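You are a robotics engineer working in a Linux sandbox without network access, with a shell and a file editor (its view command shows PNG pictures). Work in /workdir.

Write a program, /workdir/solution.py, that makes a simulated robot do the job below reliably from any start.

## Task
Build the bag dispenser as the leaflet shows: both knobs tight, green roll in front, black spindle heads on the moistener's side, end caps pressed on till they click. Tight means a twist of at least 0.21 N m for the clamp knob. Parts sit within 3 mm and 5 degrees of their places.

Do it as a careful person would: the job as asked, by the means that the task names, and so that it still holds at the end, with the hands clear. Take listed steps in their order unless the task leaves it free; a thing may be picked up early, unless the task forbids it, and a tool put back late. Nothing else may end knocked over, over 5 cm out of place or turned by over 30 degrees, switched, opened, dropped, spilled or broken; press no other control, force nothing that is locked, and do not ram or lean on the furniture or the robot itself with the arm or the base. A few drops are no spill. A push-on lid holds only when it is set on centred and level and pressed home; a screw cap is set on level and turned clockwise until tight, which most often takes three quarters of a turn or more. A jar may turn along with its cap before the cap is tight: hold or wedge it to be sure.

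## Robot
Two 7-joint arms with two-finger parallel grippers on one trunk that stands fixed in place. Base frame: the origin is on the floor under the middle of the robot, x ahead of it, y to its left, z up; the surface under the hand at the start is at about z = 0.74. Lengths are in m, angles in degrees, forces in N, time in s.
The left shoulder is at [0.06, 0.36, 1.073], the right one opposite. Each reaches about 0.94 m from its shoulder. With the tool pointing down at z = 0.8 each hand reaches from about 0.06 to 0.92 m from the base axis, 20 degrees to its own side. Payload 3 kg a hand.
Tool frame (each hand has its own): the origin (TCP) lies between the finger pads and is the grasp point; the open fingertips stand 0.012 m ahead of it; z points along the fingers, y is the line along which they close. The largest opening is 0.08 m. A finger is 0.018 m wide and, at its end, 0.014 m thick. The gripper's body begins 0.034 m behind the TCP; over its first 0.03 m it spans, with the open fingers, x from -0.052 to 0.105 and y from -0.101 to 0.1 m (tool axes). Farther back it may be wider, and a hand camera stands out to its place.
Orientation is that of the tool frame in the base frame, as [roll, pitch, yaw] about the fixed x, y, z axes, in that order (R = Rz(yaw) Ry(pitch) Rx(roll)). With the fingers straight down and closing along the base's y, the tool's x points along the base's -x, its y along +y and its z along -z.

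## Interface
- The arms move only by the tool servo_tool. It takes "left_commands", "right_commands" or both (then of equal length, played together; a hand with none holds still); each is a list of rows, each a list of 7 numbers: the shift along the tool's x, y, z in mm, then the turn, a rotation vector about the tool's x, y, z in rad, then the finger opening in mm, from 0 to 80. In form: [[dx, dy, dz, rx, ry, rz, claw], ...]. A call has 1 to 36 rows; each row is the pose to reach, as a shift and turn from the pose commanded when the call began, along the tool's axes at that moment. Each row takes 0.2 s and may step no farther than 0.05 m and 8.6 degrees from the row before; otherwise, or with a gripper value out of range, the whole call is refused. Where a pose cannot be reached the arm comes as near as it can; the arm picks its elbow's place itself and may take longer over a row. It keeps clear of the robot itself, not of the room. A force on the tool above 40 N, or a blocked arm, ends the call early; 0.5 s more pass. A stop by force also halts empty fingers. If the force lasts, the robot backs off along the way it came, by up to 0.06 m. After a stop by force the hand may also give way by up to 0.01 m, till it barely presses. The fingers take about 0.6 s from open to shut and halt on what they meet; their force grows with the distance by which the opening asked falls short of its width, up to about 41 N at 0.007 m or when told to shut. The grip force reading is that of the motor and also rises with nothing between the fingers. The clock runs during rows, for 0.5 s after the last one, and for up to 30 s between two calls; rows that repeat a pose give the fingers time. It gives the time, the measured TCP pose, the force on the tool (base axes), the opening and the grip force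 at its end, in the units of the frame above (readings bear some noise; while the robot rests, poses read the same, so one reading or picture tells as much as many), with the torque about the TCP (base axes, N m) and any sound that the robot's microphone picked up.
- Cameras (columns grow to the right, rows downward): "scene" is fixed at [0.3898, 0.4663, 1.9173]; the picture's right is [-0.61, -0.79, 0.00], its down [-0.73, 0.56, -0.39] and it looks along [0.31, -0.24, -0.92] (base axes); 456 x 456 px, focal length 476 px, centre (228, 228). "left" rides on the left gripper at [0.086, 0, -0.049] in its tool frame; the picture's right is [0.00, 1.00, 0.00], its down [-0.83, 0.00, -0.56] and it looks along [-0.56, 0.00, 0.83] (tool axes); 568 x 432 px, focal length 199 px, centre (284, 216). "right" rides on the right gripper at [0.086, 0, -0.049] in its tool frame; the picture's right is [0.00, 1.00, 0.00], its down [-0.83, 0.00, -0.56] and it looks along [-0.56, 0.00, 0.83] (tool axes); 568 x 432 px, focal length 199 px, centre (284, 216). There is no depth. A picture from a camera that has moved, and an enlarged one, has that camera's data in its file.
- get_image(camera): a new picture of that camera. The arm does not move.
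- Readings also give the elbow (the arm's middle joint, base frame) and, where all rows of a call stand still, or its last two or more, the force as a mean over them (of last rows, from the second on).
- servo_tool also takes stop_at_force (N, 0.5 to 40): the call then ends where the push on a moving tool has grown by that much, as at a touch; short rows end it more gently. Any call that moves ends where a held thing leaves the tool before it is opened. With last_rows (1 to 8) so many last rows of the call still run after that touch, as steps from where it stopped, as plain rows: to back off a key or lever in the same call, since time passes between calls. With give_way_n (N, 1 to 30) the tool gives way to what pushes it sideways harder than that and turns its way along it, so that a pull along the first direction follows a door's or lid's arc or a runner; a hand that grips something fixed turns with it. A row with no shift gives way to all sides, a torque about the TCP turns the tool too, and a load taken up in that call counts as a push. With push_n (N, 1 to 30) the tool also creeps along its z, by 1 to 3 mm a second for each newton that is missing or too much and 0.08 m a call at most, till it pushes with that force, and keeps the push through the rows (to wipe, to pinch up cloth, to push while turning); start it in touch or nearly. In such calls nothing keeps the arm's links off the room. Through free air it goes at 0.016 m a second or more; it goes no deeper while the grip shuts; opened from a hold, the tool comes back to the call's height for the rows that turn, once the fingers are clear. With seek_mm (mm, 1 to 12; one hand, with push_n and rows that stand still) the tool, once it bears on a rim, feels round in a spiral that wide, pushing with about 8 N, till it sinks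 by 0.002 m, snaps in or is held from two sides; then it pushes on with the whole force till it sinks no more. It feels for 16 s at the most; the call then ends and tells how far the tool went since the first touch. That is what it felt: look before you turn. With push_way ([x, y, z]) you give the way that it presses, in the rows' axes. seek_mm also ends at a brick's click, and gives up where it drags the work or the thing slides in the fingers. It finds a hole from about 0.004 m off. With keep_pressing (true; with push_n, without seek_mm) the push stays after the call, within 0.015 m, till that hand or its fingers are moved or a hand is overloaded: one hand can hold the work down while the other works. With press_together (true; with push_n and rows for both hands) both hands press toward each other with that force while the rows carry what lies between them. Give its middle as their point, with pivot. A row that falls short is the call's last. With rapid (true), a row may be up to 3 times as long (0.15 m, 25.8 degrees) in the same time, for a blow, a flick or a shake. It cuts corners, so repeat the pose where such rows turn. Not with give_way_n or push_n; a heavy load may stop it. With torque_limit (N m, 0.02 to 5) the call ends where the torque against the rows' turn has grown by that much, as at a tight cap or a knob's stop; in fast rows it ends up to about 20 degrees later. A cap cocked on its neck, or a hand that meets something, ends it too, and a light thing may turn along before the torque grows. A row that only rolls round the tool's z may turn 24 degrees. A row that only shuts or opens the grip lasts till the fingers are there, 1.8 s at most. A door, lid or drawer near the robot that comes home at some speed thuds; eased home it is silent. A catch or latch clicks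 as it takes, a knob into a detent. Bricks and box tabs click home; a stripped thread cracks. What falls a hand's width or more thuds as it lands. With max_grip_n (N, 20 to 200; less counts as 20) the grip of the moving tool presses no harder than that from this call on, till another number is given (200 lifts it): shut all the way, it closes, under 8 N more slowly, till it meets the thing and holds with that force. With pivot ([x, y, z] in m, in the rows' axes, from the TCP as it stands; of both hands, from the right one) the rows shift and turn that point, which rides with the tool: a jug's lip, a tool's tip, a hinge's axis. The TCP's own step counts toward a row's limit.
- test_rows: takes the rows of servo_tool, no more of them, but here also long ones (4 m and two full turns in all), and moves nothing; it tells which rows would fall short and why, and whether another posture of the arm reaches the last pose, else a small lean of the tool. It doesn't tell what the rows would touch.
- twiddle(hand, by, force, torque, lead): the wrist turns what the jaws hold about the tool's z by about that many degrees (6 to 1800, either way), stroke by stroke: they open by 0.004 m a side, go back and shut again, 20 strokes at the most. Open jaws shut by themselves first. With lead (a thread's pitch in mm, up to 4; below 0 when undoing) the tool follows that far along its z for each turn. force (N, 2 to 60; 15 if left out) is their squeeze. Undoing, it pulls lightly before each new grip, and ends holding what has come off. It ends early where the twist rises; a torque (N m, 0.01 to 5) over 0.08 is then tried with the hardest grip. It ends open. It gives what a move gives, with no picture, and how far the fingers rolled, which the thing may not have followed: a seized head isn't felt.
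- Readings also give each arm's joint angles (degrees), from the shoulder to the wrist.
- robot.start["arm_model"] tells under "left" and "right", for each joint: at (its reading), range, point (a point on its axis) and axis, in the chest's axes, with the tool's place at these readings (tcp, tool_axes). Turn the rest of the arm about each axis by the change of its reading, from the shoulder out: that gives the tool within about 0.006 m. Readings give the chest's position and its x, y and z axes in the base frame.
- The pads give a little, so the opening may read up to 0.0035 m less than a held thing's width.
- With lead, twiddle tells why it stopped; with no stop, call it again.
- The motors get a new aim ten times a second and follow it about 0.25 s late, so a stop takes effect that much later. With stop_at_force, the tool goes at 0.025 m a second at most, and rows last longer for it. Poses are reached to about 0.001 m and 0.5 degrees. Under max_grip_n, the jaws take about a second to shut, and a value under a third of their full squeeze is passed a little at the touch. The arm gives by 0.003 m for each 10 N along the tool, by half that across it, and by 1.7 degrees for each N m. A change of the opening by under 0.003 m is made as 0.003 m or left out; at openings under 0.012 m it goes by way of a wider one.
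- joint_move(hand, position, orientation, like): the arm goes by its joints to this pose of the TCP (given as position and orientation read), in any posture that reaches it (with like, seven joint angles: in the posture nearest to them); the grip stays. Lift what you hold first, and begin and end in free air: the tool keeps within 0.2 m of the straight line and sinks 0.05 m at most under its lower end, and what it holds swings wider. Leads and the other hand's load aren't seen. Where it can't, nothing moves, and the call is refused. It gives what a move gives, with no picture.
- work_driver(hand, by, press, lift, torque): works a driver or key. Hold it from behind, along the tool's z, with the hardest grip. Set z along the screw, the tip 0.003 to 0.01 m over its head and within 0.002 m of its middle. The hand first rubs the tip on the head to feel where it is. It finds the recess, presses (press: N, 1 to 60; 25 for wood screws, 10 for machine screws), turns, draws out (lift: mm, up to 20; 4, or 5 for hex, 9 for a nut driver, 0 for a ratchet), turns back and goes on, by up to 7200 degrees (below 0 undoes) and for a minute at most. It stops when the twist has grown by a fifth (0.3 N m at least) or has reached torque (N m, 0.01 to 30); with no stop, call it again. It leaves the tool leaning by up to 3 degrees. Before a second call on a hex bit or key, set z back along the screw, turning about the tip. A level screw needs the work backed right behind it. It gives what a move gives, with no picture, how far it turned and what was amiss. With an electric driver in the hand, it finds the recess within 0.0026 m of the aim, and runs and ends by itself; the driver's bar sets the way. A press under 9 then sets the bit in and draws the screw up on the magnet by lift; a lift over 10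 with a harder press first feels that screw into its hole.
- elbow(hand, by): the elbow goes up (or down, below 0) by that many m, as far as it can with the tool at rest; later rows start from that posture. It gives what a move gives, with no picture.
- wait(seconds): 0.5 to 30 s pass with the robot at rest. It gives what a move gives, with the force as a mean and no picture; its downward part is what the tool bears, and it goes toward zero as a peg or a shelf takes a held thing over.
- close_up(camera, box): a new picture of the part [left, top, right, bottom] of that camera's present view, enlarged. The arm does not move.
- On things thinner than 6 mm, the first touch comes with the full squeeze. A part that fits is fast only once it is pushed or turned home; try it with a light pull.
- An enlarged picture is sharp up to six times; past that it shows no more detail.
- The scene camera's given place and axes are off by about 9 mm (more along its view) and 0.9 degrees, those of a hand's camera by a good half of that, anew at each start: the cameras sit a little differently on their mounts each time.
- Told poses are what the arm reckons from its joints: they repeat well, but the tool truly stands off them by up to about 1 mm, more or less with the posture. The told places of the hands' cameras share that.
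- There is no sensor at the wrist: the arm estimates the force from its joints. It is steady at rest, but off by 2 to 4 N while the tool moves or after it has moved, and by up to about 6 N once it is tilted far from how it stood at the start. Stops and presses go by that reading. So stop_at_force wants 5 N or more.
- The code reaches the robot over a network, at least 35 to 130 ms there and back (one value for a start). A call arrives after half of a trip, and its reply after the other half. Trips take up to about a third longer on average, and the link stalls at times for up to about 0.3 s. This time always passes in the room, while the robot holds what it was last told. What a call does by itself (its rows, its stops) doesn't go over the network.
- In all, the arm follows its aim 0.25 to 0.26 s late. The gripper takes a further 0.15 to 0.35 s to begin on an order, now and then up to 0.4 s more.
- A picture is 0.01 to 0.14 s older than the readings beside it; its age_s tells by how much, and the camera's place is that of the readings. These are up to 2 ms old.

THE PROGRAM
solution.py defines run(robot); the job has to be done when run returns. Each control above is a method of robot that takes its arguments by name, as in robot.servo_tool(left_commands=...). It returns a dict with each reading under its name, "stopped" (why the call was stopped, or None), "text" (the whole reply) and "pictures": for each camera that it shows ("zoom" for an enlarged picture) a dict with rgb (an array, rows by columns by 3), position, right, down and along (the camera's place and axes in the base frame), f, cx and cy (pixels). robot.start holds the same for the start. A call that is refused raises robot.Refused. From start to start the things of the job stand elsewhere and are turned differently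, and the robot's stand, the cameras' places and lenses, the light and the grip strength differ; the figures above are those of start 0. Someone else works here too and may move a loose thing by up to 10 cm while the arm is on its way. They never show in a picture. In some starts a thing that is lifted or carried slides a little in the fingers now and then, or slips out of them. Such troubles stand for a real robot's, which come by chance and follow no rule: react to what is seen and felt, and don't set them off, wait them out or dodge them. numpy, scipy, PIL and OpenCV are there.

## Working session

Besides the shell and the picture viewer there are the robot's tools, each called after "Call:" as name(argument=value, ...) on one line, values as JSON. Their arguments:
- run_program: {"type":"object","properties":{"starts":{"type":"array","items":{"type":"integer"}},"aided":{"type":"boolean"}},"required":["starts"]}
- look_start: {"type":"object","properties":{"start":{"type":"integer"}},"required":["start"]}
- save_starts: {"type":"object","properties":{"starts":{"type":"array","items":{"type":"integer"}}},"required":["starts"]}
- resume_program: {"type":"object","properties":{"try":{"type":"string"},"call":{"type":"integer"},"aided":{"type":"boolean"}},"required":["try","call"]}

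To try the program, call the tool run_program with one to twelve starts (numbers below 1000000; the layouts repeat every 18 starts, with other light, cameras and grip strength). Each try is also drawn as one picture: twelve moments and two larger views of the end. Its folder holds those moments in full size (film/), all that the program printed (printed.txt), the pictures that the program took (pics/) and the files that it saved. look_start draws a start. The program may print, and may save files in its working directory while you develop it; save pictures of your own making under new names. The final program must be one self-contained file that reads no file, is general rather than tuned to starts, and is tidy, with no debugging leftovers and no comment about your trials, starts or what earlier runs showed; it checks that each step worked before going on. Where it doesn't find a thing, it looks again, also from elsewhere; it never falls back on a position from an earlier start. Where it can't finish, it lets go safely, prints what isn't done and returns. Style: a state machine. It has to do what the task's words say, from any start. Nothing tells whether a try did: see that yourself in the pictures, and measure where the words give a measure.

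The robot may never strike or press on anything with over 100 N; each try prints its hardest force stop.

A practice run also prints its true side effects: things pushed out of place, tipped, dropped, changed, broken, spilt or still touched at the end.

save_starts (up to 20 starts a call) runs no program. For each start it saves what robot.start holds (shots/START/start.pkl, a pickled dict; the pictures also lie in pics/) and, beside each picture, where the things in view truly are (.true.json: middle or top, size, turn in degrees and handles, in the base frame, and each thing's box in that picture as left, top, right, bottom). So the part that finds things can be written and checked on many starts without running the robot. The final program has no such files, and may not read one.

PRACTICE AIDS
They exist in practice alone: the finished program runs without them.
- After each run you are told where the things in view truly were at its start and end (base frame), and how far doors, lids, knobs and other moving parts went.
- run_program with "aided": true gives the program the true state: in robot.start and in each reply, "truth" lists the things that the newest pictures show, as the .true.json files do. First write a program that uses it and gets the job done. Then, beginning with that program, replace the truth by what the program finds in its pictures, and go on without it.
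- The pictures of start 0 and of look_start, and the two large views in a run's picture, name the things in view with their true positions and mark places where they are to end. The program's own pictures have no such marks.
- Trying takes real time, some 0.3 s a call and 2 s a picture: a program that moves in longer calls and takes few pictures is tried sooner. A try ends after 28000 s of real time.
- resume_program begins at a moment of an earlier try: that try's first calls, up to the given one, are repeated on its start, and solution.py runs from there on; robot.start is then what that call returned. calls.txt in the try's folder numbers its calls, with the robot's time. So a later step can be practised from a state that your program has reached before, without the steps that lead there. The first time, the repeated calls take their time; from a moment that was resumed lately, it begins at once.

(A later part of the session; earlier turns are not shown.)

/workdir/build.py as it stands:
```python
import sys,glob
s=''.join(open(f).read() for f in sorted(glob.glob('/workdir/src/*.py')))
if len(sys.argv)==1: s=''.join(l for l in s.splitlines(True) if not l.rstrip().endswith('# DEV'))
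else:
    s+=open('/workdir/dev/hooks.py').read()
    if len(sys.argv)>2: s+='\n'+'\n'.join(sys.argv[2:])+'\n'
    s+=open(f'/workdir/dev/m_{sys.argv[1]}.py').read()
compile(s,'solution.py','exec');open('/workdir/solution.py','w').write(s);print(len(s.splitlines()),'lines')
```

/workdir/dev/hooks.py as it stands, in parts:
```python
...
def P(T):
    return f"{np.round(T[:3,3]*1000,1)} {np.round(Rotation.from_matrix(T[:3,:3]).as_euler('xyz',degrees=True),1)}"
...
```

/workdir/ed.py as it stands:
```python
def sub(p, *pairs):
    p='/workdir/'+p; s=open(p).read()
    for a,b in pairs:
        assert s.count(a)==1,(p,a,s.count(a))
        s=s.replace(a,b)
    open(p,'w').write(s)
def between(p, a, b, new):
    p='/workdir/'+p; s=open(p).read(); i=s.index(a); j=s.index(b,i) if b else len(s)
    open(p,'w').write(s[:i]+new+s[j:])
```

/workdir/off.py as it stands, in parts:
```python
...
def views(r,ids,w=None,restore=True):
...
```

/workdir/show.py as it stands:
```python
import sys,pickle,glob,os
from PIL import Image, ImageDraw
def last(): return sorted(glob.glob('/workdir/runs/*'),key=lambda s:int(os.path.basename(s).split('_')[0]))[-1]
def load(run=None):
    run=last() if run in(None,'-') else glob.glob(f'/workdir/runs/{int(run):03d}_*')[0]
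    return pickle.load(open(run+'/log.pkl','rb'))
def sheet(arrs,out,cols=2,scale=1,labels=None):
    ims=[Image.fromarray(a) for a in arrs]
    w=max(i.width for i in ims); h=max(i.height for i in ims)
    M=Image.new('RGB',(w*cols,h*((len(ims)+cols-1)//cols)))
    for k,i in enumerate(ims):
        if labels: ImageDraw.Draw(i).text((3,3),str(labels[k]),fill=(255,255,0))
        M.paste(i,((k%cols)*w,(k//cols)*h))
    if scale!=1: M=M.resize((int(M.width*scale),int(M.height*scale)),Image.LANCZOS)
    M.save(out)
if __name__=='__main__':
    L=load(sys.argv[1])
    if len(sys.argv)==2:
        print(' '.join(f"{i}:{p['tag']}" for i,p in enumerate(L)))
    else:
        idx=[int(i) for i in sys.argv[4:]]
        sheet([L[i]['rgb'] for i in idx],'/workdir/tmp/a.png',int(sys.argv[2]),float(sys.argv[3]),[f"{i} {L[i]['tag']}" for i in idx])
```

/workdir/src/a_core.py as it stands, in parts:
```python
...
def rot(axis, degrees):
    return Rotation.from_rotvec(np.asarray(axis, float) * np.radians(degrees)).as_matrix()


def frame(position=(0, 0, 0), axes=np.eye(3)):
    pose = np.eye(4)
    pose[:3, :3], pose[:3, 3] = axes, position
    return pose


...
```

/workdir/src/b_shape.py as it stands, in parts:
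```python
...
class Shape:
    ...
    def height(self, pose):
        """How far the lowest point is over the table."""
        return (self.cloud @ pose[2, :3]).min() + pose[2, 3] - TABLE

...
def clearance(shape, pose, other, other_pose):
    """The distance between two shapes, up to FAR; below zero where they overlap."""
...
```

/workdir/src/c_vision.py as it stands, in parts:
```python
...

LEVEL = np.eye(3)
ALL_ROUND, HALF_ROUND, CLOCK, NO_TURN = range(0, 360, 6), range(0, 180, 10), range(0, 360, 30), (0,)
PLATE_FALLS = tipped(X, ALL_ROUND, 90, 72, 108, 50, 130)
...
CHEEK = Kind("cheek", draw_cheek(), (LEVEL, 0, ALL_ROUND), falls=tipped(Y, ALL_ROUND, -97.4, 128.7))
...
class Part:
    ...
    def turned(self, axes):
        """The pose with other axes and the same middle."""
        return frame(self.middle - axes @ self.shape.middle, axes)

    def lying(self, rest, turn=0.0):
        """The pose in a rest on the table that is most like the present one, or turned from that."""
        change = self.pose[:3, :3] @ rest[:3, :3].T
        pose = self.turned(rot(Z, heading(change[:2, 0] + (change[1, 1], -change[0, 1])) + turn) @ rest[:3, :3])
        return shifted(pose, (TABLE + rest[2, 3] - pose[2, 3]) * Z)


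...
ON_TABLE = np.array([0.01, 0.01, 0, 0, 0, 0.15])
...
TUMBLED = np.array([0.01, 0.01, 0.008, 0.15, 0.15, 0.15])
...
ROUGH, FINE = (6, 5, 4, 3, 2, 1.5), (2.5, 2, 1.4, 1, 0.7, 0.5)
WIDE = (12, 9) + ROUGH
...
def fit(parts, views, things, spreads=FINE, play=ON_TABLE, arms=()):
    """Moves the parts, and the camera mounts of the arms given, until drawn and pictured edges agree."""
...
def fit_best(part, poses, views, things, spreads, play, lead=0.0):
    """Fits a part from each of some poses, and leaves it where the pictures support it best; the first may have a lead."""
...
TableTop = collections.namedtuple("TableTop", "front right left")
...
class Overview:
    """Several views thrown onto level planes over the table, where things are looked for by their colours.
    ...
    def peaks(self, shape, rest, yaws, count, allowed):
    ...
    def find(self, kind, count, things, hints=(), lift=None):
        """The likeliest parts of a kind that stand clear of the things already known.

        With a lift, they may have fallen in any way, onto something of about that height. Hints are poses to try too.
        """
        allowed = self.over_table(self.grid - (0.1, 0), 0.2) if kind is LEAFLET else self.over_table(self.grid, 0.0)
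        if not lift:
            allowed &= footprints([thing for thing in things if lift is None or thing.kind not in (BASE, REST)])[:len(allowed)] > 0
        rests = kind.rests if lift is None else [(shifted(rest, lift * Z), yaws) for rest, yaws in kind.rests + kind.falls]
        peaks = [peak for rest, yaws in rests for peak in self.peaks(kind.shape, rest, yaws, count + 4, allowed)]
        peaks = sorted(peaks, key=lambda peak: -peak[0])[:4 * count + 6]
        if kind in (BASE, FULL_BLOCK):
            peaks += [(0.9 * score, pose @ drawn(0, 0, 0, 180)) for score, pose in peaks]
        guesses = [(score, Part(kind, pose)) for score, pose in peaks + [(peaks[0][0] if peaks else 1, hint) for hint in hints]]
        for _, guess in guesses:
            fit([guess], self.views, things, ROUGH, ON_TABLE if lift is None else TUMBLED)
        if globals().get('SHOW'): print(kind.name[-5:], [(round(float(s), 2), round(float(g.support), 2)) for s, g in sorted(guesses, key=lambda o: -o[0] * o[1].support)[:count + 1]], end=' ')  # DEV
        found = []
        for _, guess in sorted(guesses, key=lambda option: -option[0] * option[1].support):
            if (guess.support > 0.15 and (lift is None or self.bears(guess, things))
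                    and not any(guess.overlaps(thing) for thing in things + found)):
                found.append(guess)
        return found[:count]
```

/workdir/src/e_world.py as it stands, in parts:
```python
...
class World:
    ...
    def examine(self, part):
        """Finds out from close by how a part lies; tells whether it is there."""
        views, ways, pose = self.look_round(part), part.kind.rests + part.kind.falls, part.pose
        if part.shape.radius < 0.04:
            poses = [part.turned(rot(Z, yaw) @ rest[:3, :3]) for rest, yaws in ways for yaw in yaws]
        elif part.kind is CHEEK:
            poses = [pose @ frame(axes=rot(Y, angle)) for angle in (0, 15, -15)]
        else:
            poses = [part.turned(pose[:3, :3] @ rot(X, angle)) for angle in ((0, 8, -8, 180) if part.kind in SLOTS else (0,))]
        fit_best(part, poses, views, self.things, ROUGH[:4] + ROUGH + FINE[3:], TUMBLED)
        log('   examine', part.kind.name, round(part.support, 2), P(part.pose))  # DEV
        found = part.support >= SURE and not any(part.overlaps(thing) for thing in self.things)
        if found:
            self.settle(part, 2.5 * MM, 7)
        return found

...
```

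```bash
cd /workdir && python3 build.py full && cat off.py e4.py && cat fin.sh lg.sh && cat src/d_arm.py
```

```text
2504 lines
# offline helpers: exec the sources, load logged views
import glob,os,sys,pickle,json,types
exec(''.join(open(f).read() for f in sorted(glob.glob('/workdir/src/*.py'))))
exec(open('/workdir/dev/hooks.py').read())
from show import sheet
TOP=[c for c in list(globals().values()) if isinstance(c,type) and issubclass(c,World)][-1]
def rundir(r):
    if r in(None,'-'):return sorted(glob.glob('/workdir/runs/*'),key=lambda s:int(os.path.basename(s).split('_')[0]))[-1]
    r=str(r).split('.')
    return sorted(glob.glob(f'/workdir/runs/{int(r[0]):03d}_*'+(f'start{r[1]}' if r[1:] else '')))[0]
def fake(start=0):
    rb=types.SimpleNamespace(start=pickle.load(open(f'/workdir/shots/{start}/start.pkl','rb')));return TOP(rb)
def views(r,ids,w=None,restore=True):
    w=w or fake();out=[]
    for i in ids:
        d=pickle.load(open(f'{rundir(r)}/v/{i:03d}.pkl','rb'));a=getattr(w,d['name']);a.pose=d['tool'];a.opening=d['opening']
        if restore:
            a.mount=d['mount'];a.table_tone=d['tone'];w.things=[Part(KINDS[n],p) for n,p,h in d['things']]
            for t,(n,p,h) in zip(w.things,d['things']):t.holder=h and getattr(w,h)
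        v=View(a,dict(rgb=d['rgb'],f=d['f'],cx=d['c'][0]+.5,cy=d['c'][1]+.5));v.id=i;out.append(v)
    return w,out
def draw(v,things,r=10):
    im=v.rgb.copy()
    for t in things:
        p=apply(t.pose,t.shape.seen_from(apply(inv(t.pose),v.camera[:3,3]))[0]);px,_,ok=v.shows(p,things)
        for u in px[ok]:cv2.circle(im,(int(u[0]*16),int(u[1]*16)),r,(255,0,255),-1,cv2.LINE_AA,4)
    return im
def over(vs,things,cols=2,scale=1,out='/workdir/tmp/a.png'):sheet([draw(v,things) for v in vs],out,cols,scale,[v.id for v in vs])
def truth(s):
    T={}
    for c in ['scene','left','right']:
        for t in json.load(open(f'/workdir/shots/{s%18}/pics/000_{c}.true.json'))['things']:T[(t['name'],tuple(t['centre']))]=t
    return list(T.values())
if __name__=='__main__':
    # off.py RUN cols scale [raw] ids..  : logged views with the model as it stood when each was taken
    raw='raw' in sys.argv;ids=[int(a) for a in sys.argv[4:] if a!='raw'];ims=[]
    for i in ids:
        w,(v,)=views(sys.argv[1],[i]);ims.append(v.rgb if raw else draw(v,w.things))
    sheet(ims,'/workdir/tmp/a.png',int(sys.argv[2]),float(sys.argv[3]),ids)
COL=dict(table=(90,60,40),grey=(220,220,220),black=(60,60,160),wood=(200,170,90),green=(0,200,0),blue=(0,200,255),red=(255,0,0),orange=(255,140,0))
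def maskim(v):
    im=np.zeros_like(v.rgb)
    for k,c in COL.items():im[v.masks[k]]=c
    im[~v.past_hand]//=3
    return im
def true_world(s):
    w=fake(s%18);w.top=TableTop(.552,-.5,.65)
    for t in truth(s):
        n,c,y=t['name'],t['centre'],t['yaw'];F=flat(c[0],c[1],y)
        k={'dispenser base':(BASE,drawn(0,0,0)),'dispenser cheek':(CHEEK,drawn(-28.5,0,0)),'clamp knob':(KNOB,drawn(0,0,0)),'roll spindle':(SPINDLE,drawn(0,-63,26,90) if np.cos(np.radians(y))>0 else drawn(0,63,26,-90)),
           'red produce roll':(RED_ROLL,drawn(0,0,25.8,90)),'green produce roll':(GREEN_ROLL,drawn(0,0,25.8,90)),'finger moistener':(MOISTENER,drawn(0,0,0)),'end cap':(CAP,drawn(0,0,11.2,90)),
           'spindle rest':(REST,drawn(0,0,0)),'tongue bar':(FULL_BLOCK,drawn(0,28,0))}.get(n)
        if k:w.things.append(Part(k[0],F@k[1]))
    w.things.append(Part(LEAFLET,flat(.96,-.05,0)@LEAFLET.rests[0][0]))
    w.base=w.all_of(BASE)[0]
    if w.all_of(FULL_BLOCK):
        n=len(w.things);w.unpack(Part(REST,np.eye(4)),w.all_of(FULL_BLOCK)[0]);w.things=w.things[:-3]
    return w
from off import *
import time
w,vs=views('71.170',range(68,76))
cs=w.all_of(CHEEK);print([(t.kind.name) for t in w.things])
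top=TableTop(.552,-.5,.65);ov=Overview(vs,top,list(w.things));kind=CHEEK
allowed=ov.over_table(ov.grid,0.0)
for lift in (0.0,0.02,0.05):
    t=time.time()
    rests=[(shifted(rest,lift*Z),yaws) for rest,yaws in kind.rests+kind.falls]
    peaks=sorted([p for rest,yaws in rests for p in ov.peaks(kind.shape,rest,yaws,6,allowed)],key=lambda p:-p[0])[:5]
    print('lift',lift,round(time.time()-t,1))
    for s,pose in peaks:
        p=Part(kind,pose);res=[]
        for ax,a in ((X,0),(X,14),(X,-14),(Y,14),(Y,-14)):
            p.pose=pose;p.pose=p.turned(pose[:3,:3]@rot(ax,a));fit([p],vs,w.things,WIDE,TUMBLED);res.append((round(p.support,2),p.pose))
        b=max(res,key=lambda r:r[0]);print('  ',round(s,2),P(pose),[float(r[0]) for r in res],P(b[1]))
    print(round(time.time()-t,1))
#!/bin/bash
for d in runs/$1_*; do echo -n "${d#*start}: "; grep -a "final\|cap True\|cap False" $d/log.txt | sed 's/^\[[^]]*\]//; s/final//; s/\(\.[0-9]\)[0-9]*/\1/g; s/ roll//; s/end //; s/ plate//; s/ bar//; s/  */ /g; s/\[ /[/g; s/ \]/]/g; s/ 0\.[0-9] \[/[/' | tr -d '\n'; echo; done
#!/bin/bash
# lg.sh RUN_start from to [extra grep -v]
grep -v "SNAP\|stock\|mount \|trials\|servo_tool {} .*None\|${4:-zzzz}" runs/$1/log.txt | awk -v a=${2:-0} -v b=${3:-99999} '{c=substr($1,2)+0; if(c>=a&&c<=b)print}' | sed 's/  */ /g; s/stopped in row/row/; s/the force on the tool changed by as much as was asked.*/touch/; s/\[ /[/g' | cut -c1-${W:-170}


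# ---------------------------------------------------------------- arms

DOWN = np.diag([-1.0, 1.0, -1.0])
MOUNT = frame((0.086, 0, -0.0492), Rotation.from_euler("ZYX", [90, 0, -34.22], degrees=True).as_matrix())
WRIST_BACK, WRIST_ASIDE, STRETCH, HALF_TURN = 0.207, 0.088, 0.712, 154.0
PARKED, PARKED_JOINTS = np.array([0.6, 0.52, 1.0]), [-17, 7, 0, 120, 0, 53, -17]
LEFT_THE_TOOL = "left the tool"


class Trouble(Exception):
    """A step has not worked out."""


class Lost(Trouble):
    def __init__(self, part):
        super().__init__(f"the {part.kind.name} is not where it was thought to be")
        part.doubted = True


def posture(position, turn, lean=(0, 0, 0)):
    """A tool pose: pointing down, turned about the vertical, then leant by a rotation vector in degrees."""
    return frame(position, Rotation.from_rotvec(np.radians(lean)).as_matrix() @ rot(Z, turn) @ DOWN)


def lean_of(pose):
    return unit(np.cross(-Z, pose[:3, 2])) * np.degrees(np.arccos(np.clip(-pose[2, 2], -1, 1)))


class Arm:
    def __init__(self, robot, name):
        self.robot, self.name = robot, name
        self.side = 1 if name == "left" else -1
        self.shoulder = np.array([0.06, 0.36 * self.side, 1.073])
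        self.other = None
        self.mount, self.table_tone = MOUNT, None
        self.load = self.width = self.pose = None
        self.read(robot.start)
        self.claw = min(self.opening / MM, 80.0)

    def read(self, reply):
        axes = Rotation.from_euler("xyz", reply[self.name + "_orientation"], degrees=True).as_matrix()
        before, self.pose = self.pose, frame(reply[self.name + "_position"], axes)
        self.opening = reply[self.name + "_gripper_width"]
        self.force = np.array(reply[self.name + "_contact_force"])
        self.torque = np.array(reply[self.name + "_torque"])
        self.joints = reply[self.name + "_joint angles"]
        if self.load:
            self.load.move_to(self.pose @ inv(before) @ self.load.pose)

    def call(self, control, **arguments):
        try:
            reply = getattr(self.robot, control)(**arguments)
        except self.robot.Refused as refusal:
            raise Trouble(f"{control} was refused: {refusal}") from refusal
        self.read(reply)
        self.other.read(reply)
        for arm in (self, self.other):
            arm.mind_load(reply["stopped"] or "")
        return reply

    def mind_load(self, stopped):
        part, gone = self.load, LEFT_THE_TOOL in stopped and f"{self.other.name} hand" not in stopped
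        if part and not self.claw and (gone or self.opening < self.width - 2.5 * MM):
            log('   SLIP', part.kind.name, stopped, self.opening, P(part.pose))  # DEV
            self.width = self.opening
            part.doubted = True
            if gone or self.opening < 2 * MM:
                self.let_go()
            raise Trouble(f"the {part.kind.name} has slipped in the fingers")

    def true_up(self, aside):
        """Corrects the camera's mount for seeing what is between the fingers off to one side, and leaves its far view as it is."""
        far = frame((0, 0, 0.3))
        self.mount = self.mount @ far @ frame(axes=rot(Y, np.degrees(aside / 0.2))) @ inv(far)
        self.load.pose = shifted(self.load.pose, -aside * self.pose[:3, 1])

    def let_go(self):
        if self.load:
            self.load.holder, self.load = None, None

    def hand(self, opening=None):
        return draw_hand(round((self.opening if opening is None else opening) / MM), True)

    def middle_turn(self, pose):
        return heading(pose[:3, 3] - self.shoulder) - 45 * self.side

    def turn_of(self, pose):
        """The tool's turn about the vertical, counted so that it does not jump within the wrist's range."""
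        upright = Rotation.from_rotvec(-np.radians(lean_of(pose))).as_matrix() @ pose[:3, :3]
        return self.middle_turn(pose) + wrap(heading(-upright[:, 0]) - self.middle_turn(pose))

    def strain(self, pose):
        """How near a pose is to the limits of the arm; it is in reach below 1."""
        fingers = pose[:3, 2]
        flange = pose[:3, 3] - WRIST_BACK * fingers - self.shoulder
        wrist = flange - WRIST_ASIDE * unit(flange - (flange @ fingers) * fingers)
        turn = abs(self.turn_of(pose) - self.middle_turn(pose)) + max(0.0, np.linalg.norm(lean_of(pose)) - 30)
        return max(1 + (np.linalg.norm(wrist) - STRETCH) / 0.04, 1 + (turn - HALF_TURN) / 30, 0)

    def drawn_in(self, pose):
        """A pose, moved toward the shoulder if it is a little too far out."""
        inward = unit((self.shoulder - pose[:3, 3]) * (1, 1, 0))
        return min((shifted(pose, way * inward) for way in np.arange(0, 0.05, 0.01)), key=lambda pose: max(self.strain(pose), 1))

    def between(self, start, goal, step=0.03, swing=6.5):
        """Poses from start to goal that begin and end gently and turn the way that the wrist can."""
        first, last = (np.r_[pose[:3, 3], self.turn_of(pose), lean_of(pose)] for pose in (start, goal))
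        change = last - first
        needed = max(np.linalg.norm(change[:3]) / step, np.linalg.norm(change[3:]) / swing)
        speeds = np.ones(int(needed) + 2)
        speeds[[0, -1]] = 0.5
        rows = first + np.cumsum(speeds)[:, None] / speeds.sum() * change
        return [posture(row[:3], row[3], row[4:]) for row in rows]

    def rows(self, poses, origin):
        twists = [untwist(inv(origin) @ pose) for pose in poses]
        return [[*(values[:3] / MM).tolist(), *values[3:].tolist(), float(self.claw)] for values in twists]

    def play(self, poses, origin=None, **options):
        """Runs through poses, counted from where the hand is or was last told to be; gives the last reply."""
        origin = self.pose if origin is None else origin
        while True:
            angles = [gap(origin, pose)[1] for pose in poses[:36]]
            count = next((k for k, angle in enumerate(angles) if angle > 165), len(angles))
            reply = self.call("servo_tool", **{self.name + "_commands": self.rows(poses[:count], origin)}, **options)
            origin, poses = poses[count - 1], poses[count:]
            if reply["stopped"] or not poses:
                return reply

    def move(self, *goals, step=0.03):
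        """Goes through free air."""
        for _ in range(2):
            corners = (self.pose, *goals)
            reply = self.play([pose for a, b in zip(corners, goals) for pose in self.between(a, b, step)])
            distance, angle = gap(self.pose, goals[-1])
            if not reply["stopped"] and distance < 0.005 and angle < 3:
                return
            log('   missed', D(inv(goals[-1]) @ self.pose), reply['text'].splitlines()[-1])  # DEV
            if not reply["stopped"] and np.linalg.norm(self.force) > 15:
                self.play([self.pose] * 3, goals[-1])
                raise Trouble(f"something is in the {self.name} hand's way")
            if LEFT_THE_TOOL not in (reply["stopped"] or ""):
                if reply["stopped"] or distance > 0.015 or angle > 6:
                    break
                goals = goals[-1:]
        raise Trouble(f"the {self.name} hand did not get there: {reply['stopped'] or 'out of reach'}")

    def unwind(self):
        """An arm that has passed near its shoulder may be left with its elbow turned in, where it meets the other arm."""
        if abs(self.joints[2]) > 40:
            angles = Rotation.from_matrix(self.pose[:3, :3]).as_euler("xyz", degrees=True)
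            self.call("joint_move", hand=self.name, position=self.pose[:3, 3].tolist(), orientation=angles.tolist(), like=PARKED_JOINTS)

    def settle(self, goal, within=0.25 * MM):
        """Takes out what a move has left over."""
        for _ in range(3):
            distance, angle = gap(self.pose, goal)
            if distance < within and angle < 0.2:
                break
            self.move(goal)

    def feel(self, shift, force, step=1.5 * MM):
        """Goes straight on slowly and stops at a touch; gives the reply."""
        count = int(np.linalg.norm(shift) / step) + 1
        return self.play([shifted(self.pose, shift * (k + 1) / count) for k in range(count)], stop_at_force=force)

    def set_claw(self, claw):
        self.claw = float(np.clip(claw, 0, 80))
        return self.play([self.pose] * 3)

    def look(self, centre=None, radius=0.0):
        """A whole picture, or an enlarged one that holds a ball about a point."""
        if centre is None:
            return View(self, self.robot.get_image(camera=self.name)["pictures"][self.name])
        local = apply(inv(self.pose @ self.mount), centre)
        half_size = np.array([284.0, 216.0])
        scale = 199 / max(local[2], 0.02)
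        half = half_size * np.clip(scale * radius / half_size[1], 1 / 6, 1)
        middle = np.clip(half_size + scale * local[:2], half, 2 * half_size - half)
        box = [*(middle - half).tolist(), *(middle + half).tolist()]
        return View(self, self.robot.close_up(camera=self.name, box=box)["pictures"]["zoom"])
```

```bash
cd /workdir && cat res.sh build.py dev/hooks.py; ls dev; cat dev/m_slip.py; W=150 ./lg.sh 071_*170 0 99999 2>/dev/null | tail -5; ls runs | tail -4
```

```text
grep "RESULT\|short\|as much\|left \(notice\|tongue\) [a-z]* \[" runs/$1/log.txt | sed 's/  */ /g; s/\[ /[/g; s/.*servo_tool {.stop_at_force.: \([0-9]*\)}.*F \(\[[^]]*\]\).*in row \([0-9]*\).*/   stop\1 row \3/; s/^\[[^]]*\]//; s/\(RESULT.*\)/\1@/' | tr '\n' ' ' | tr '@' '\n' | sed 's/stop8 row [0-9]*//g; s/short//g; s/  */ /g' | cut -c1-260
import sys,glob
s=''.join(open(f).read() for f in sorted(glob.glob('/workdir/src/*.py')))
if len(sys.argv)==1: s=''.join(l for l in s.splitlines(True) if not l.rstrip().endswith('# DEV'))
else:
    s+=open('/workdir/dev/hooks.py').read()
    if len(sys.argv)>2: s+='\n'+'\n'.join(sys.argv[2:])+'\n'
    s+=open(f'/workdir/dev/m_{sys.argv[1]}.py').read()
compile(s,'solution.py','exec');open('/workdir/solution.py','w').write(s);print(len(s.splitlines()),'lines')


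# ================= DEV HOOKS =================
import pickle, os, time as _time
np.set_printoptions(suppress=True, precision=2, linewidth=200)
DEV = dict(world=None, n=0, calls=0, t=0)
KINDS = {k.name: k for k in list(globals().values()) if isinstance(k, Kind) and k not in (FULL_BLOCK, FULL_REST)}
def P(T):
    return f"{np.round(T[:3,3]*1000,1)} {np.round(Rotation.from_matrix(T[:3,:3]).as_euler('xyz',degrees=True),1)}"
def D(T):
    v = untwist(T); return f"{np.round(v[:3]*1000,2)} {np.round(np.degrees(v[3:]),2)}"
def log(*a): print(f"[{DEV['calls']} {DEV['t']:.0f}s v{DEV['n']}]", *a, flush=True)
_look = Arm.look
def look(self, *a, **k):
    v = _look(self, *a, **k); DEV['calls'] += 1
    os.makedirs('v', exist_ok=True); w = DEV['world']
    pickle.dump(dict(rgb=v.rgb, f=v.focal, c=v.centre, tool=v.tool, name=self.name, opening=self.opening, mount=self.mount, tone=self.table_tone,
                     things=[(t.kind.name, t.pose, t.holder and t.holder.name) for t in w.things] if w else []), open(f"v/{DEV['n']:03d}.pkl", 'wb'))
    v.id = DEV['n']; DEV['n'] += 1
    return v
Arm.look = look
_call = Arm.call
def call(self, control, **k):
    r = _call(self, control, **k); DEV['calls'] += 1; DEV['t'] = r['time_s']
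    opts = {a: b for a, b in k.items() if 'commands' not in a}
    if r['stopped'] or r.get('heard') or opts or DEV.get('verbose'):
        log('   ', self.name, control, opts, P(self.pose), 'F', self.force, 'M', self.torque, 'w', round(self.opening*1000,1), r[self.name+'_finger_force'], '|', r['stopped'], {a: b for a, b in r.items() if a not in DEV['keys'] and 'joints allow' not in a and 'stopped in' not in a and 'mean force' not in a})
    return r
Arm.call = call
_winit = World.__init__
def winit(self, robot):
    _winit(self, robot); DEV['world'] = self; DEV['keys'] = set(robot.start) | {'truth'}
World.__init__ = winit
def report(w):
    for t in w.things: log('    stock', t.kind.name, np.round(t.middle*1000,1), P(t.pose), round(t.support,2))
    for a in w.arms: log('    mount', a.name, D(inv(MOUNT) @ a.mount))
def snap(w, tag):
    """state for resume_program, keyed by the number of calls made so far"""
    idx = {id(t): k for k, t in enumerate(w.things)}
    st = dict(top=tuple(w.top), things=[(t.kind.name, t.kind is FULL_BLOCK, t.pose, t.holder and t.holder.name, [idx[id(r)] for r in t.riders]) for t in w.things],
              arms=[(a.mount, a.table_tone, a.claw, a.width, a.pose, a.opening) for a in w.arms], calls=DEV['calls'], extra=dict(fast=[k for k, t in enumerate(w.things) if t.fast], home=w.block_home))
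    os.makedirs('s', exist_ok=True); pickle.dump(st, open(f"s/{DEV['calls']}.pkl", 'wb')); log('SNAP', tag)
def restore(w, path):
    st = pickle.load(open(path, 'rb')); w.top = TableTop(*st.get('top', (0.552,-.5,.65))); DEV['calls'] = st['calls']
    w.things = [Part(BLOCK if n == 'plate block' else KINDS[n], p) for n, full, p, h, r in st['things']]
    for t, (n, full, p, h, r) in zip(w.things, st['things']):
        t.riders = [w.things[k] for k in r]
        if h: t.holder = getattr(w, h); t.holder.load = t
    for a, v in zip(w.arms, st['arms']): a.mount, a.table_tone, a.claw, a.width, a.pose, a.opening = v
    w.base = w.all_of(BASE)[0]
    w.block = w.all_of(BLOCK)[0]
    w.block_home = st['extra']['home']
    for k in st['extra']['fast']: w.things[k].fast = True
_ainit = Arm.__init__
def ainit(self, robot, name):
    if name + '_position' not in robot.start:
        robot.start.update({h + k: v for h in HANDS for k, v in (('_position', [0,0,0]), ('_orientation', [0,0,0]), ('_gripper_width', 0.0), ('_contact_force', [0,0,0]), ('_torque', [0,0,0]), ('_joint angles', [0]*7))})
    _ainit(self, robot, name)
Arm.__init__ = ainit
_measure = World.measure
def measure(self, arm, part, *a, **k):
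    b = part.pose; ok = _measure(self, arm, part, *a, **k)
    log('   measure', arm.name, part.kind.name, 'held' if part.holder else '', round(part.support, 2), D(inv(b) @ part.pose))
    return ok
World.measure = measure
import builtins
_out = open('log.txt', 'w') if __name__ != '__main__' and 'TOP' not in globals() and not os.path.exists('/workdir/tmp/offline.%d' % os.getpid()) and os.getcwd() != '/workdir' else None
def log(*a):
    line = ' '.join(map(str, (f"[{DEV['calls']} {DEV['t']:.0f}s v{DEV['n']}]", *a)))
    print(line, file=_out, flush=True)
hooks.py
m_base.py
m_bias.py
m_drop.py
m_full.py
m_slip.py
m_survey.py
m_sw.py
m_tour.py
m_tq.py
m_x.py
# drops parts on purpose (by opening the gripper) while they are carried, to practise recovery
DROP = dict(rng=None, left={}, count=collections.Counter())
CHANCE = globals().get('CHANCE', 0.5); ONLY = globals().get('ONLY')
_grasp = Handler.grasp
def grasp(self, part, arm, grip, tool):
    _grasp(self, part, arm, grip, tool); rng = DROP['rng']
    ok = (not ONLY or part.kind.name in ONLY) and DROP['count'][part.kind.name] < 1 and self.step is not State.BASE
    DROP['left'][arm.name] = rng.uniform(0.04, 0.36) if ok and rng.random() < CHANCE else 9e9
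Handler.grasp = grasp
_call2 = Arm.call
def call(self, control, **k):
    rows = k.get(self.name + '_commands')
    if control == 'servo_tool' and len(k) == 1 and rows and self.load and not self.claw:
        way = np.cumsum(np.linalg.norm(np.diff([[0, 0, 0]] + [r[:3] for r in rows], axis=0), axis=1)) * MM
        left = DROP['left'].get(self.name, 9e9); DROP['left'][self.name] = left - way[-1]
        if way[-1] > left:
            n = int(np.argmax(way > left)); part = self.load; DROP['count'][part.kind.name] += 1; DROP['left'][self.name] = 9e9
            rows = [r[:6] + [min(80, self.opening / MM + 7) if i >= n - 1 else 0] for i, r in enumerate(rows[:n + 3])]
            self.claw = 1; _call2(self, control, **{self.name + '_commands': rows})
            _call2(self, control, **{self.name + '_commands': [[0, 0, 0, 0, 0, 0, rows[-1][6]]] * 2})
            log('DROP', part.kind.name, P(part.pose)); self.claw = 0
            return _call2(self, control, **{self.name + '_commands': [[0] * 7] * 3})
    return _call2(self, control, **k)
Arm.call = call
def run(robot):
    DROP['rng'] = np.random.default_rng(int(np.asarray(robot.start['pictures']['scene']['rgb']).sum()))
    Job(robot).run()
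[350 905s v116] STATE RECOVER
[351 939s v116] STATE SURVEY
[374 1008s v127] examine cheek 0.11 [970.3 -282.8 773.3] [150.3 -82.8 30.7]
[374 1008s v127] TROUBLE SURVEY not found: cheek
[374 1008s v127] STATE GIVE_UP
070_start171
070_start172
071_start169
071_start170
```

```bash
cd /workdir && cat dev/m_full.py dev/m_x.py dev/m_sw.py; W=190 ./lg.sh 071_start170 0 260 | tail -40; ls runs/071_start170/s
```

```text
def run(robot):
    w = Job(robot); restore(w, '/workdir/runs/053_start115/s/87.pkl')
    for a in w.arms: a.read(robot.start)
    def yaw(arm, side, tag):
        c = w.fitted(CHEEK, cheek_place(side)); b = w.base
        vs = [arm.look(), arm.look(apply(b.pose, np.array((side * PIN, 0, 20)) * MM), 0.05)]
        keep = c.pose; riders = b.riders; b.riders = [c]
        before = b.pose
        fit([b], vs, w.things, ROUGH[2:] + FINE[2:], AS_SEEN); b.riders = []
        fit([b, c], vs, w.things, FINE[2:], np.array([.001, .001, 0, 0, 0, .015]))
        d = untwist(inv(b.pose @ cheek_place(side)) @ c.pose)
        log('YAW', side, tag, np.round(d[:3] / MM, 1), round(np.degrees(d[5]), 2), 'base', D(inv(before) @ b.pose))
        b.pose = before; b.riders = riders; c.pose = keep
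    for side in (1, -1):
        arm = w.hand_for(side)
        w.visit(arm, shifted(w.over_knob(side), 0.03 * Z), 42); yaw(arm, side, 'before')
        for k in range(2):
            w.turn_cheek(side); yaw(arm, side, 'after')
            w.visit(arm, shifted(w.over_knob(side), 0.03 * Z), 42); yaw(arm, side, 'after low')
# where does the hand's body meet the cheek's wall when it swings over a knob?
class Done(BaseException): pass
def tighten(self, knob, side):
    arm = self.hand_for(side); cheek = self.fitted(CHEEK, cheek_place(side))
    def yaw():
        self.visit(arm, shifted(self.over_knob(side), 0.05 * Z), 60)
        views = [arm.look()]
        self.base.riders.remove(cheek); fit([self.base, cheek], views, self.things, ROUGH + FINE[2:], ON_TABLE); self.base.riders.append(cheek)
        return np.array([heading(cheek.pose[:3, 0]), heading(self.base.pose[:3, 0]), cheek.support])
    before = yaw()
    for turn, fast, dz in ((-15, 1, 0), (-17, 0, 0), (-20, 0, 0), (-24, 0, 0), (24, 0, 0), (-15, 1, -2), (15, 1, -2), (-15, 1, -4), (15, 1, -4)):
        home = shifted(self.over_knob(side), dz * MM * Z); at = lambda t: home @ drawn(0, 0, 0, t)
        arm.claw = 42; arm.move(home, step=0.01); f0 = arm.force
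        if fast: arm.call("servo_tool", **{arm.name + "_commands": [[0, 0, 0, 0, 0, math.radians(t), 42] for t in (-turn, -turn, 0, turn, turn)]})
        else: arm.play([at(t) for t in np.linspace(0, turn, 12)])
        got = heading((inv(home) @ arm.pose)[:3, 0]); f = arm.force - f0
        arm.move(home); after = yaw()
        log('SWING', side, turn, dz, round(got, 1), f, 'cheek, base turned', after[:2] - before[:2], 'rel', round(wrap(after[0] - after[1], 180), 2), round(after[2], 2)); before = after
    if side < 0: raise Done()
Assembler.tighten = tighten
_run = run
def run(robot):
    try: _run(robot)
    except Done: pass
[139 291s v37] haul 1 (0, 1) left 345 15.0 [-5.2 2.3 -1.6] 7.3 [656.8 -107.4 766.8] [-179.9 0. 43.6]
[142 295s v38] measure left base 0.95 [0.6 0.52 -0. ] [0. 0. -0.15]
[144 297s v39] measure left base 0.79 [-0.02 -0.33 0. ] [0. 0. -0.01]
[147 304s v39] haul 1 (0, 1) left 0 0.0 [0.3 4.4 -5.9] 7.4 [755.2 102.4 766.8] [180. -0.3 63.6]
[150 308s v40] measure left base 0.83 [-2.11 -1.1 0. ] [0. 0. 0.45]
[152 312s v41] measure left base 0.9 [0.19 0.23 0. ] [0. 0. 0.08]
[155 317s v41] haul 1 (-1, 0) left 270 0.0 [-3.9 -7.8 0.6] 7.5 [760.3 110.4 766.3] [179.8 0.3 -26.5]
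[157 320s v41] missed [1.27 -6.21 0.49] [-0. 0.1 -0. ] chest axes: [[1.0, 0.0, 0.0], [0.0, 1.0, 0.0], [0.0, 0.0, 1.0]]
[159 321s v42] measure left base 0.87 [4.38 -0.27 0. ] [0. 0. 0.38]
[162 331s v43] measure left base 0.94 [-0.7 0.45 -0. ] [0. 0. 0.17]
[165 340s v43] haul 5 (0, 1) left 180 0.0 [1.7 4.4 -11.4] 7.4 [652. 142.7 767.8] [-180. 0. -91.5]
[168 343s v44] measure left base 0.85 [-2.25 -0.41 0. ] [0. 0. 0.71]
[168 343s v44] STATE BASE
[168 343s v44] STATE CHEEKS
[168 343s v44] take cheek right [842.8 -139.2 815. ] [180. 12. 177.4] [650.3 -34.4 823. ] [180. 12. 179.4]
[171 353s v45] measure right cheek 0.65 [-0.26 1.28 0. ] [0. 0. -0.07]
[172 357s v45] right servo_tool {'stop_at_force': 15} [843.7 -139.3 815.2] [179.9 12. 177.1] F [-0.9 0.1 0.6] M [0.02 -0.19 0.11] w 33.4 0.0 | None {}
[178 363s v46] measure right cheek held 0.58 [-0.36 -0.41 -0.47] [-0.23 -0.22 0.21]
[181 368s v48] sight base 0.65 [0.14 -0.63 0.58] [0.02 0.01 -0.41] cheek 0.71 [0.09 0.15 0.15] [0.08 0.28 -0.18]
[187 372s v50] sight base 0.69 [0.18 -0.39 0.61] [-0.13 0.07 0.01] cheek 0.72 [-0. -0.02 -0. ] [-0.01 -0.01 0.02]
[192 381s v50] right servo_tool {'stop_at_force': 8} [649.6 -35. 822.9] [-179.8 11.9 179. ] F [-1.4 -0.6 3.7] M [0.1 -0.05 0.23] w 5.0 35.9 | None {}
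[192 381s v50] short [0.4 0.49 -0.95]
[196 385s v52] sight base 0.74 [0.59 0.41 -0.03] [0.08 0.25 0.1 ] cheek 0.63 [0.53 0.23 -1.13] [0.01 0.33 0.11]
[196 385s v52] left cheek [-0.08 -0.26 -0.3 ]
[196 385s v52] take cheek left [926.3 245.2 815. ] [169. 24.6 147.1] [631.2 89.7 823.2] [179.7 25.1 179. ]
[199 395s v53] measure left cheek 0.56 [-0.33 0.21 0. ] [0. 0. -0.02]
[200 399s v53] left servo_tool {'stop_at_force': 15} [925.8 245.6 815.3] [168.8 24.2 147.4] F [2.3 1. -1.7] M [0.14 0.01 0.14] w 33.4 0.1 | None {}
[206 406s v54] measure left cheek held 0.8 [0.08 -0.73 0.48] [0.36 -0.02 0.07]
[206 406s v54] SLIP cheek row 16 (left hand): the held thing left the tool; the commanded pose is now the measured one 0.0 [802.2 169.9 806.7] [-0.5 -5.2 75.1]
[206 406s v54] TROUBLE CHEEKS the cheek has slipped in the fingers
[206 406s v54] STATE RECOVER
[210 420s v54] left joint_move {'hand': 'left', 'position': [0.5999, 0.5182, 0.9998], 'orientation': [179.9, 0.0, -179.9], 'like': [-17, 7, 0, 120, 0, 53, -17]} [600.1 518.5 999.2] [179.7 -0
[210 420s v54] STATE SURVEY
[233 498s v65] examine red roll 0.5 [711.9 250.5 767.3] [0. -0.2 85.9]
[240 516s v68] examine end cap 0.89 [819.8 492. 751.8] [-0. 0.5 -123.8]
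[240 516s v68] TROUBLE SURVEY not found: cheek
[240 516s v68] STATE RECOVER
[243 527s v68] STATE SURVEY
[260 561s v76] TROUBLE SURVEY not found: cheek
[260 561s v76] STATE RECOVER
168.pkl
19.pkl
206.pkl
210.pkl
240.pkl
243.pkl
260.pkl
261.pkl
278.pkl
279.pkl
296.pkl
297.pkl
314.pkl
315.pkl
332.pkl
333.pkl
350.pkl
351.pkl
374.pkl
376.pkl
61.pkl
```

```bash
cd /workdir && PYTHONPATH=.:$PYTHONPATH python3 - <<'EOF'
from ed import *
sub('src/c_vision.py',
("""            fit([guess], self.views, things, ROUGH, ON_TABLE if lift is None else TUMBLED)
""","""            fit([guess], self.views, things, ROUGH, ON_TABLE if lift is None else TUMBLED)
        for score, pose in peaks[:3] if lift is not None and kind.shape.radius > SMALL else ():
            leaning = Part(kind, pose)
            fit_best(leaning, leaning.tilted(14), self.views, things, WIDE, TUMBLED)
            guesses.append((score, leaning))
"""),
("""    def lying(self, rest, turn=0.0):""","""    def tilted(self, angle):
        \"\"\"The present pose, and those with one side or another raised.\"\"\"
        return [self.pose] + [self.turned(self.pose[:3, :3] @ rot(axis, angle)) for axis in (X, -X, Y, -Y)]

    def lying(self, rest, turn=0.0):"""),
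("""LEVEL = np.eye(3)
""","""LEVEL, SMALL = np.eye(3), 0.04
"""))
sub('src/e_world.py',
("""        if part.shape.radius < 0.04:""","""        if part.shape.radius < SMALL:"""),
("""            poses = [pose @ frame(axes=rot(Y, angle)) for angle in (0, 15, -15)]
""","""            poses = part.tilted(15)
"""))
EOF
cat > e5.py <<'EOF'
from off import *
import time
SHOW=1
w,vs=views('71.170',range(68,76))
print([(t.kind.name) for t in w.things])
top=TableTop(.552,-.5,.65);ov=Overview(vs,top,list(w.things));kind=CHEEK
for lift in (0.0,0.02,0.05):
    t=time.time()
    r=ov.find(CHEEK,2,w.things,[],lift)
    print('\nlift',lift,round(time.time()-t,1),[(round(g.support,2),P(g.pose),[(o.kind.name,round(clearance(g.shape,g.pose,o.shape,o.pose)*1000,1)) for o in w.things if clearance(g.shape,g.pose,o.shape,o.pose)<0.008],g.shape.height(g.pose)) for g in r])
EOF
python3 e5.py | grep -v trials
```

```text
['leaflet', 'base', 'cheek', 'plate block', 'notice plate', 'tongue bar', 'green roll', 'moistener', 'knob', 'knob', 'end cap', 'spindle rest', 'spindle', 'spindle', 'red roll', 'end cap']

lift 0.0 11.8 [(np.float64(0.67), '[786.8 193.7 765.3] [17.9 12.3 63.7]', [('red roll', np.float64(-0.4))], np.float64(-0.0002079107323066376))]

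lift 0.02 11.2 [(np.float64(0.67), '[786.8 193.8 765.3] [17.9 12.2 63.7]', [('red roll', np.float64(-0.3))], np.float64(-0.00021065142040743723))]

lift 0.05 16.5 []
```

```bash
cd /workdir && W=200 ./lg.sh 070_start170 0 99999 | grep -a -n "short\|left notice\|left tongue\|sight.*\(notice\|tongue\)\|final \(notice\|tongue\)\|TROUBLE" | tail -32; python3 off.py 70.170 2 1.6 237 238
```

```text
91:[244 478s v64] short [-0.04 -0.19 0.52]
123:[357 824s v96] short [-0.21 -0.62 0.7 ]
186:[571 1293s v151] TROUBLE CAPS the end cap has slipped in the fingers
247:[726 1579s v202] measure left notice plate 0.92 [0.81 -0.45 0. ] [0. 0. -0.11]
249:[733 1590s v203] measure left notice plate held 0.83 [0.64 -0. 0.46] [0.07 -0.14 -0.11]
250:[737 1598s v205] sight base 0.59 [-0.29 0.97 -0.08] [0.06 -0.11 -0.64] notice plate 0.82 [-0.48 -0.24 -0.27] [-0.16 0.43 -0.02]
251:[743 1603s v207] sight base 0.49 [-0.26 -0.45 0.08] [0.05 -0.11 -0.01] notice plate 0.88 [-0.02 -0.11 -0.03] [-0.03 0.01 -0.06]
256:[751 1628s v207] short [0.63 0.27 8.11]
258:[753 1632s v207] short [2.72 0.1 8.2 ]
260:[755 1636s v207] short [-4.07 0.3 7.02]
261:[758 1638s v209] sight base 0.55 [0.29 0.53 -0.14] [-0.13 -0.11 -0.23] notice plate 0.87 [0.11 0.51 -0.37] [0.42 -0.27 -0.02]
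262:[764 1644s v211] sight base 0.51 [-0.12 -0.46 -0.17] [0.08 -0.08 0.33] notice plate 0.86 [-0.05 -0.42 0.02] [-0.35 0.04 0.04]
267:[772 1668s v211] short [0.5 0.17 8.17]
269:[774 1672s v211] short [3.41 0.48 8.66]
271:[776 1676s v211] short [-4.52 -0.17 4.87]
272:[780 1680s v213] sight base 0.44 [-0.51 0.4 0.37] [-0.27 -0.06 -0.31] notice plate 0.68 [0.04 0.17 0.62] [0.43 -0.01 -0.49]
273:[780 1680s v213] left notice plate [0.14 -0.64 0.53]
275:[782 1686s v214] measure left tongue bar 0.66 [-0.39 0.49 0. ] [0. 0. -0.01]
277:[789 1696s v215] measure left tongue bar held 0.77 [0.82 0.07 0.35] [-0.15 0.78 0.03]
278:[793 1705s v217] sight base 0.47 [1.53 -1.44 -0.76] [-0.16 0.05 -0.65] tongue bar 0.70 [-0.5 -0.4 0.75] [-0.22 0.55 -0.17]
279:[799 1711s v219] sight base 0.56 [0.37 0.03 -0.34] [-0.13 -0.01 -0.14] tongue bar 0.67 [-0.11 -0.04 0.08] [-0.11 0.06 0.02]
284:[807 1735s v219] short [-1.02 0.33 7.29]
286:[809 1739s v219] short [4.39 0.66 8.09]
288:[811 1744s v219] short [-3.22 0.26 5.49]
289:[814 1746s v221] sight base 0.82 [0.45 1.17 -1.03] [-0.04 -0.06 0.66] tongue bar 0.76 [-0.45 0. -0.18] [0.01 0.98 -0.03]
290:[820 1751s v223] sight base 0.78 [0.14 -0.02 -1.11] [-0.01 -0.08 -0.05] tongue bar 0.79 [-0.03 -0. 0.02] [0.01 0.05 0.02]
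295:[828 1776s v223] short [2.53 0.14 4.39]
296:[832 1780s v225] sight base 0.52 [0.48 0.79 -2.32] [-0.07 -0.37 0.26] tongue bar 0.45 [0.03 0.27 1.29] [-0.24 0. -0.51]
297:[832 1780s v225] left tongue bar [-0.43 -0.59 2.42]
314:[867 1838s v235] short [0.93 0.55 5.28]
329:[878 1867s v239] final notice plate 0.42 [-0.42 1.56 -0.35]
330:[878 1867s v239] final tongue bar 0.48 [-0.63 -0.35 0.47]
```

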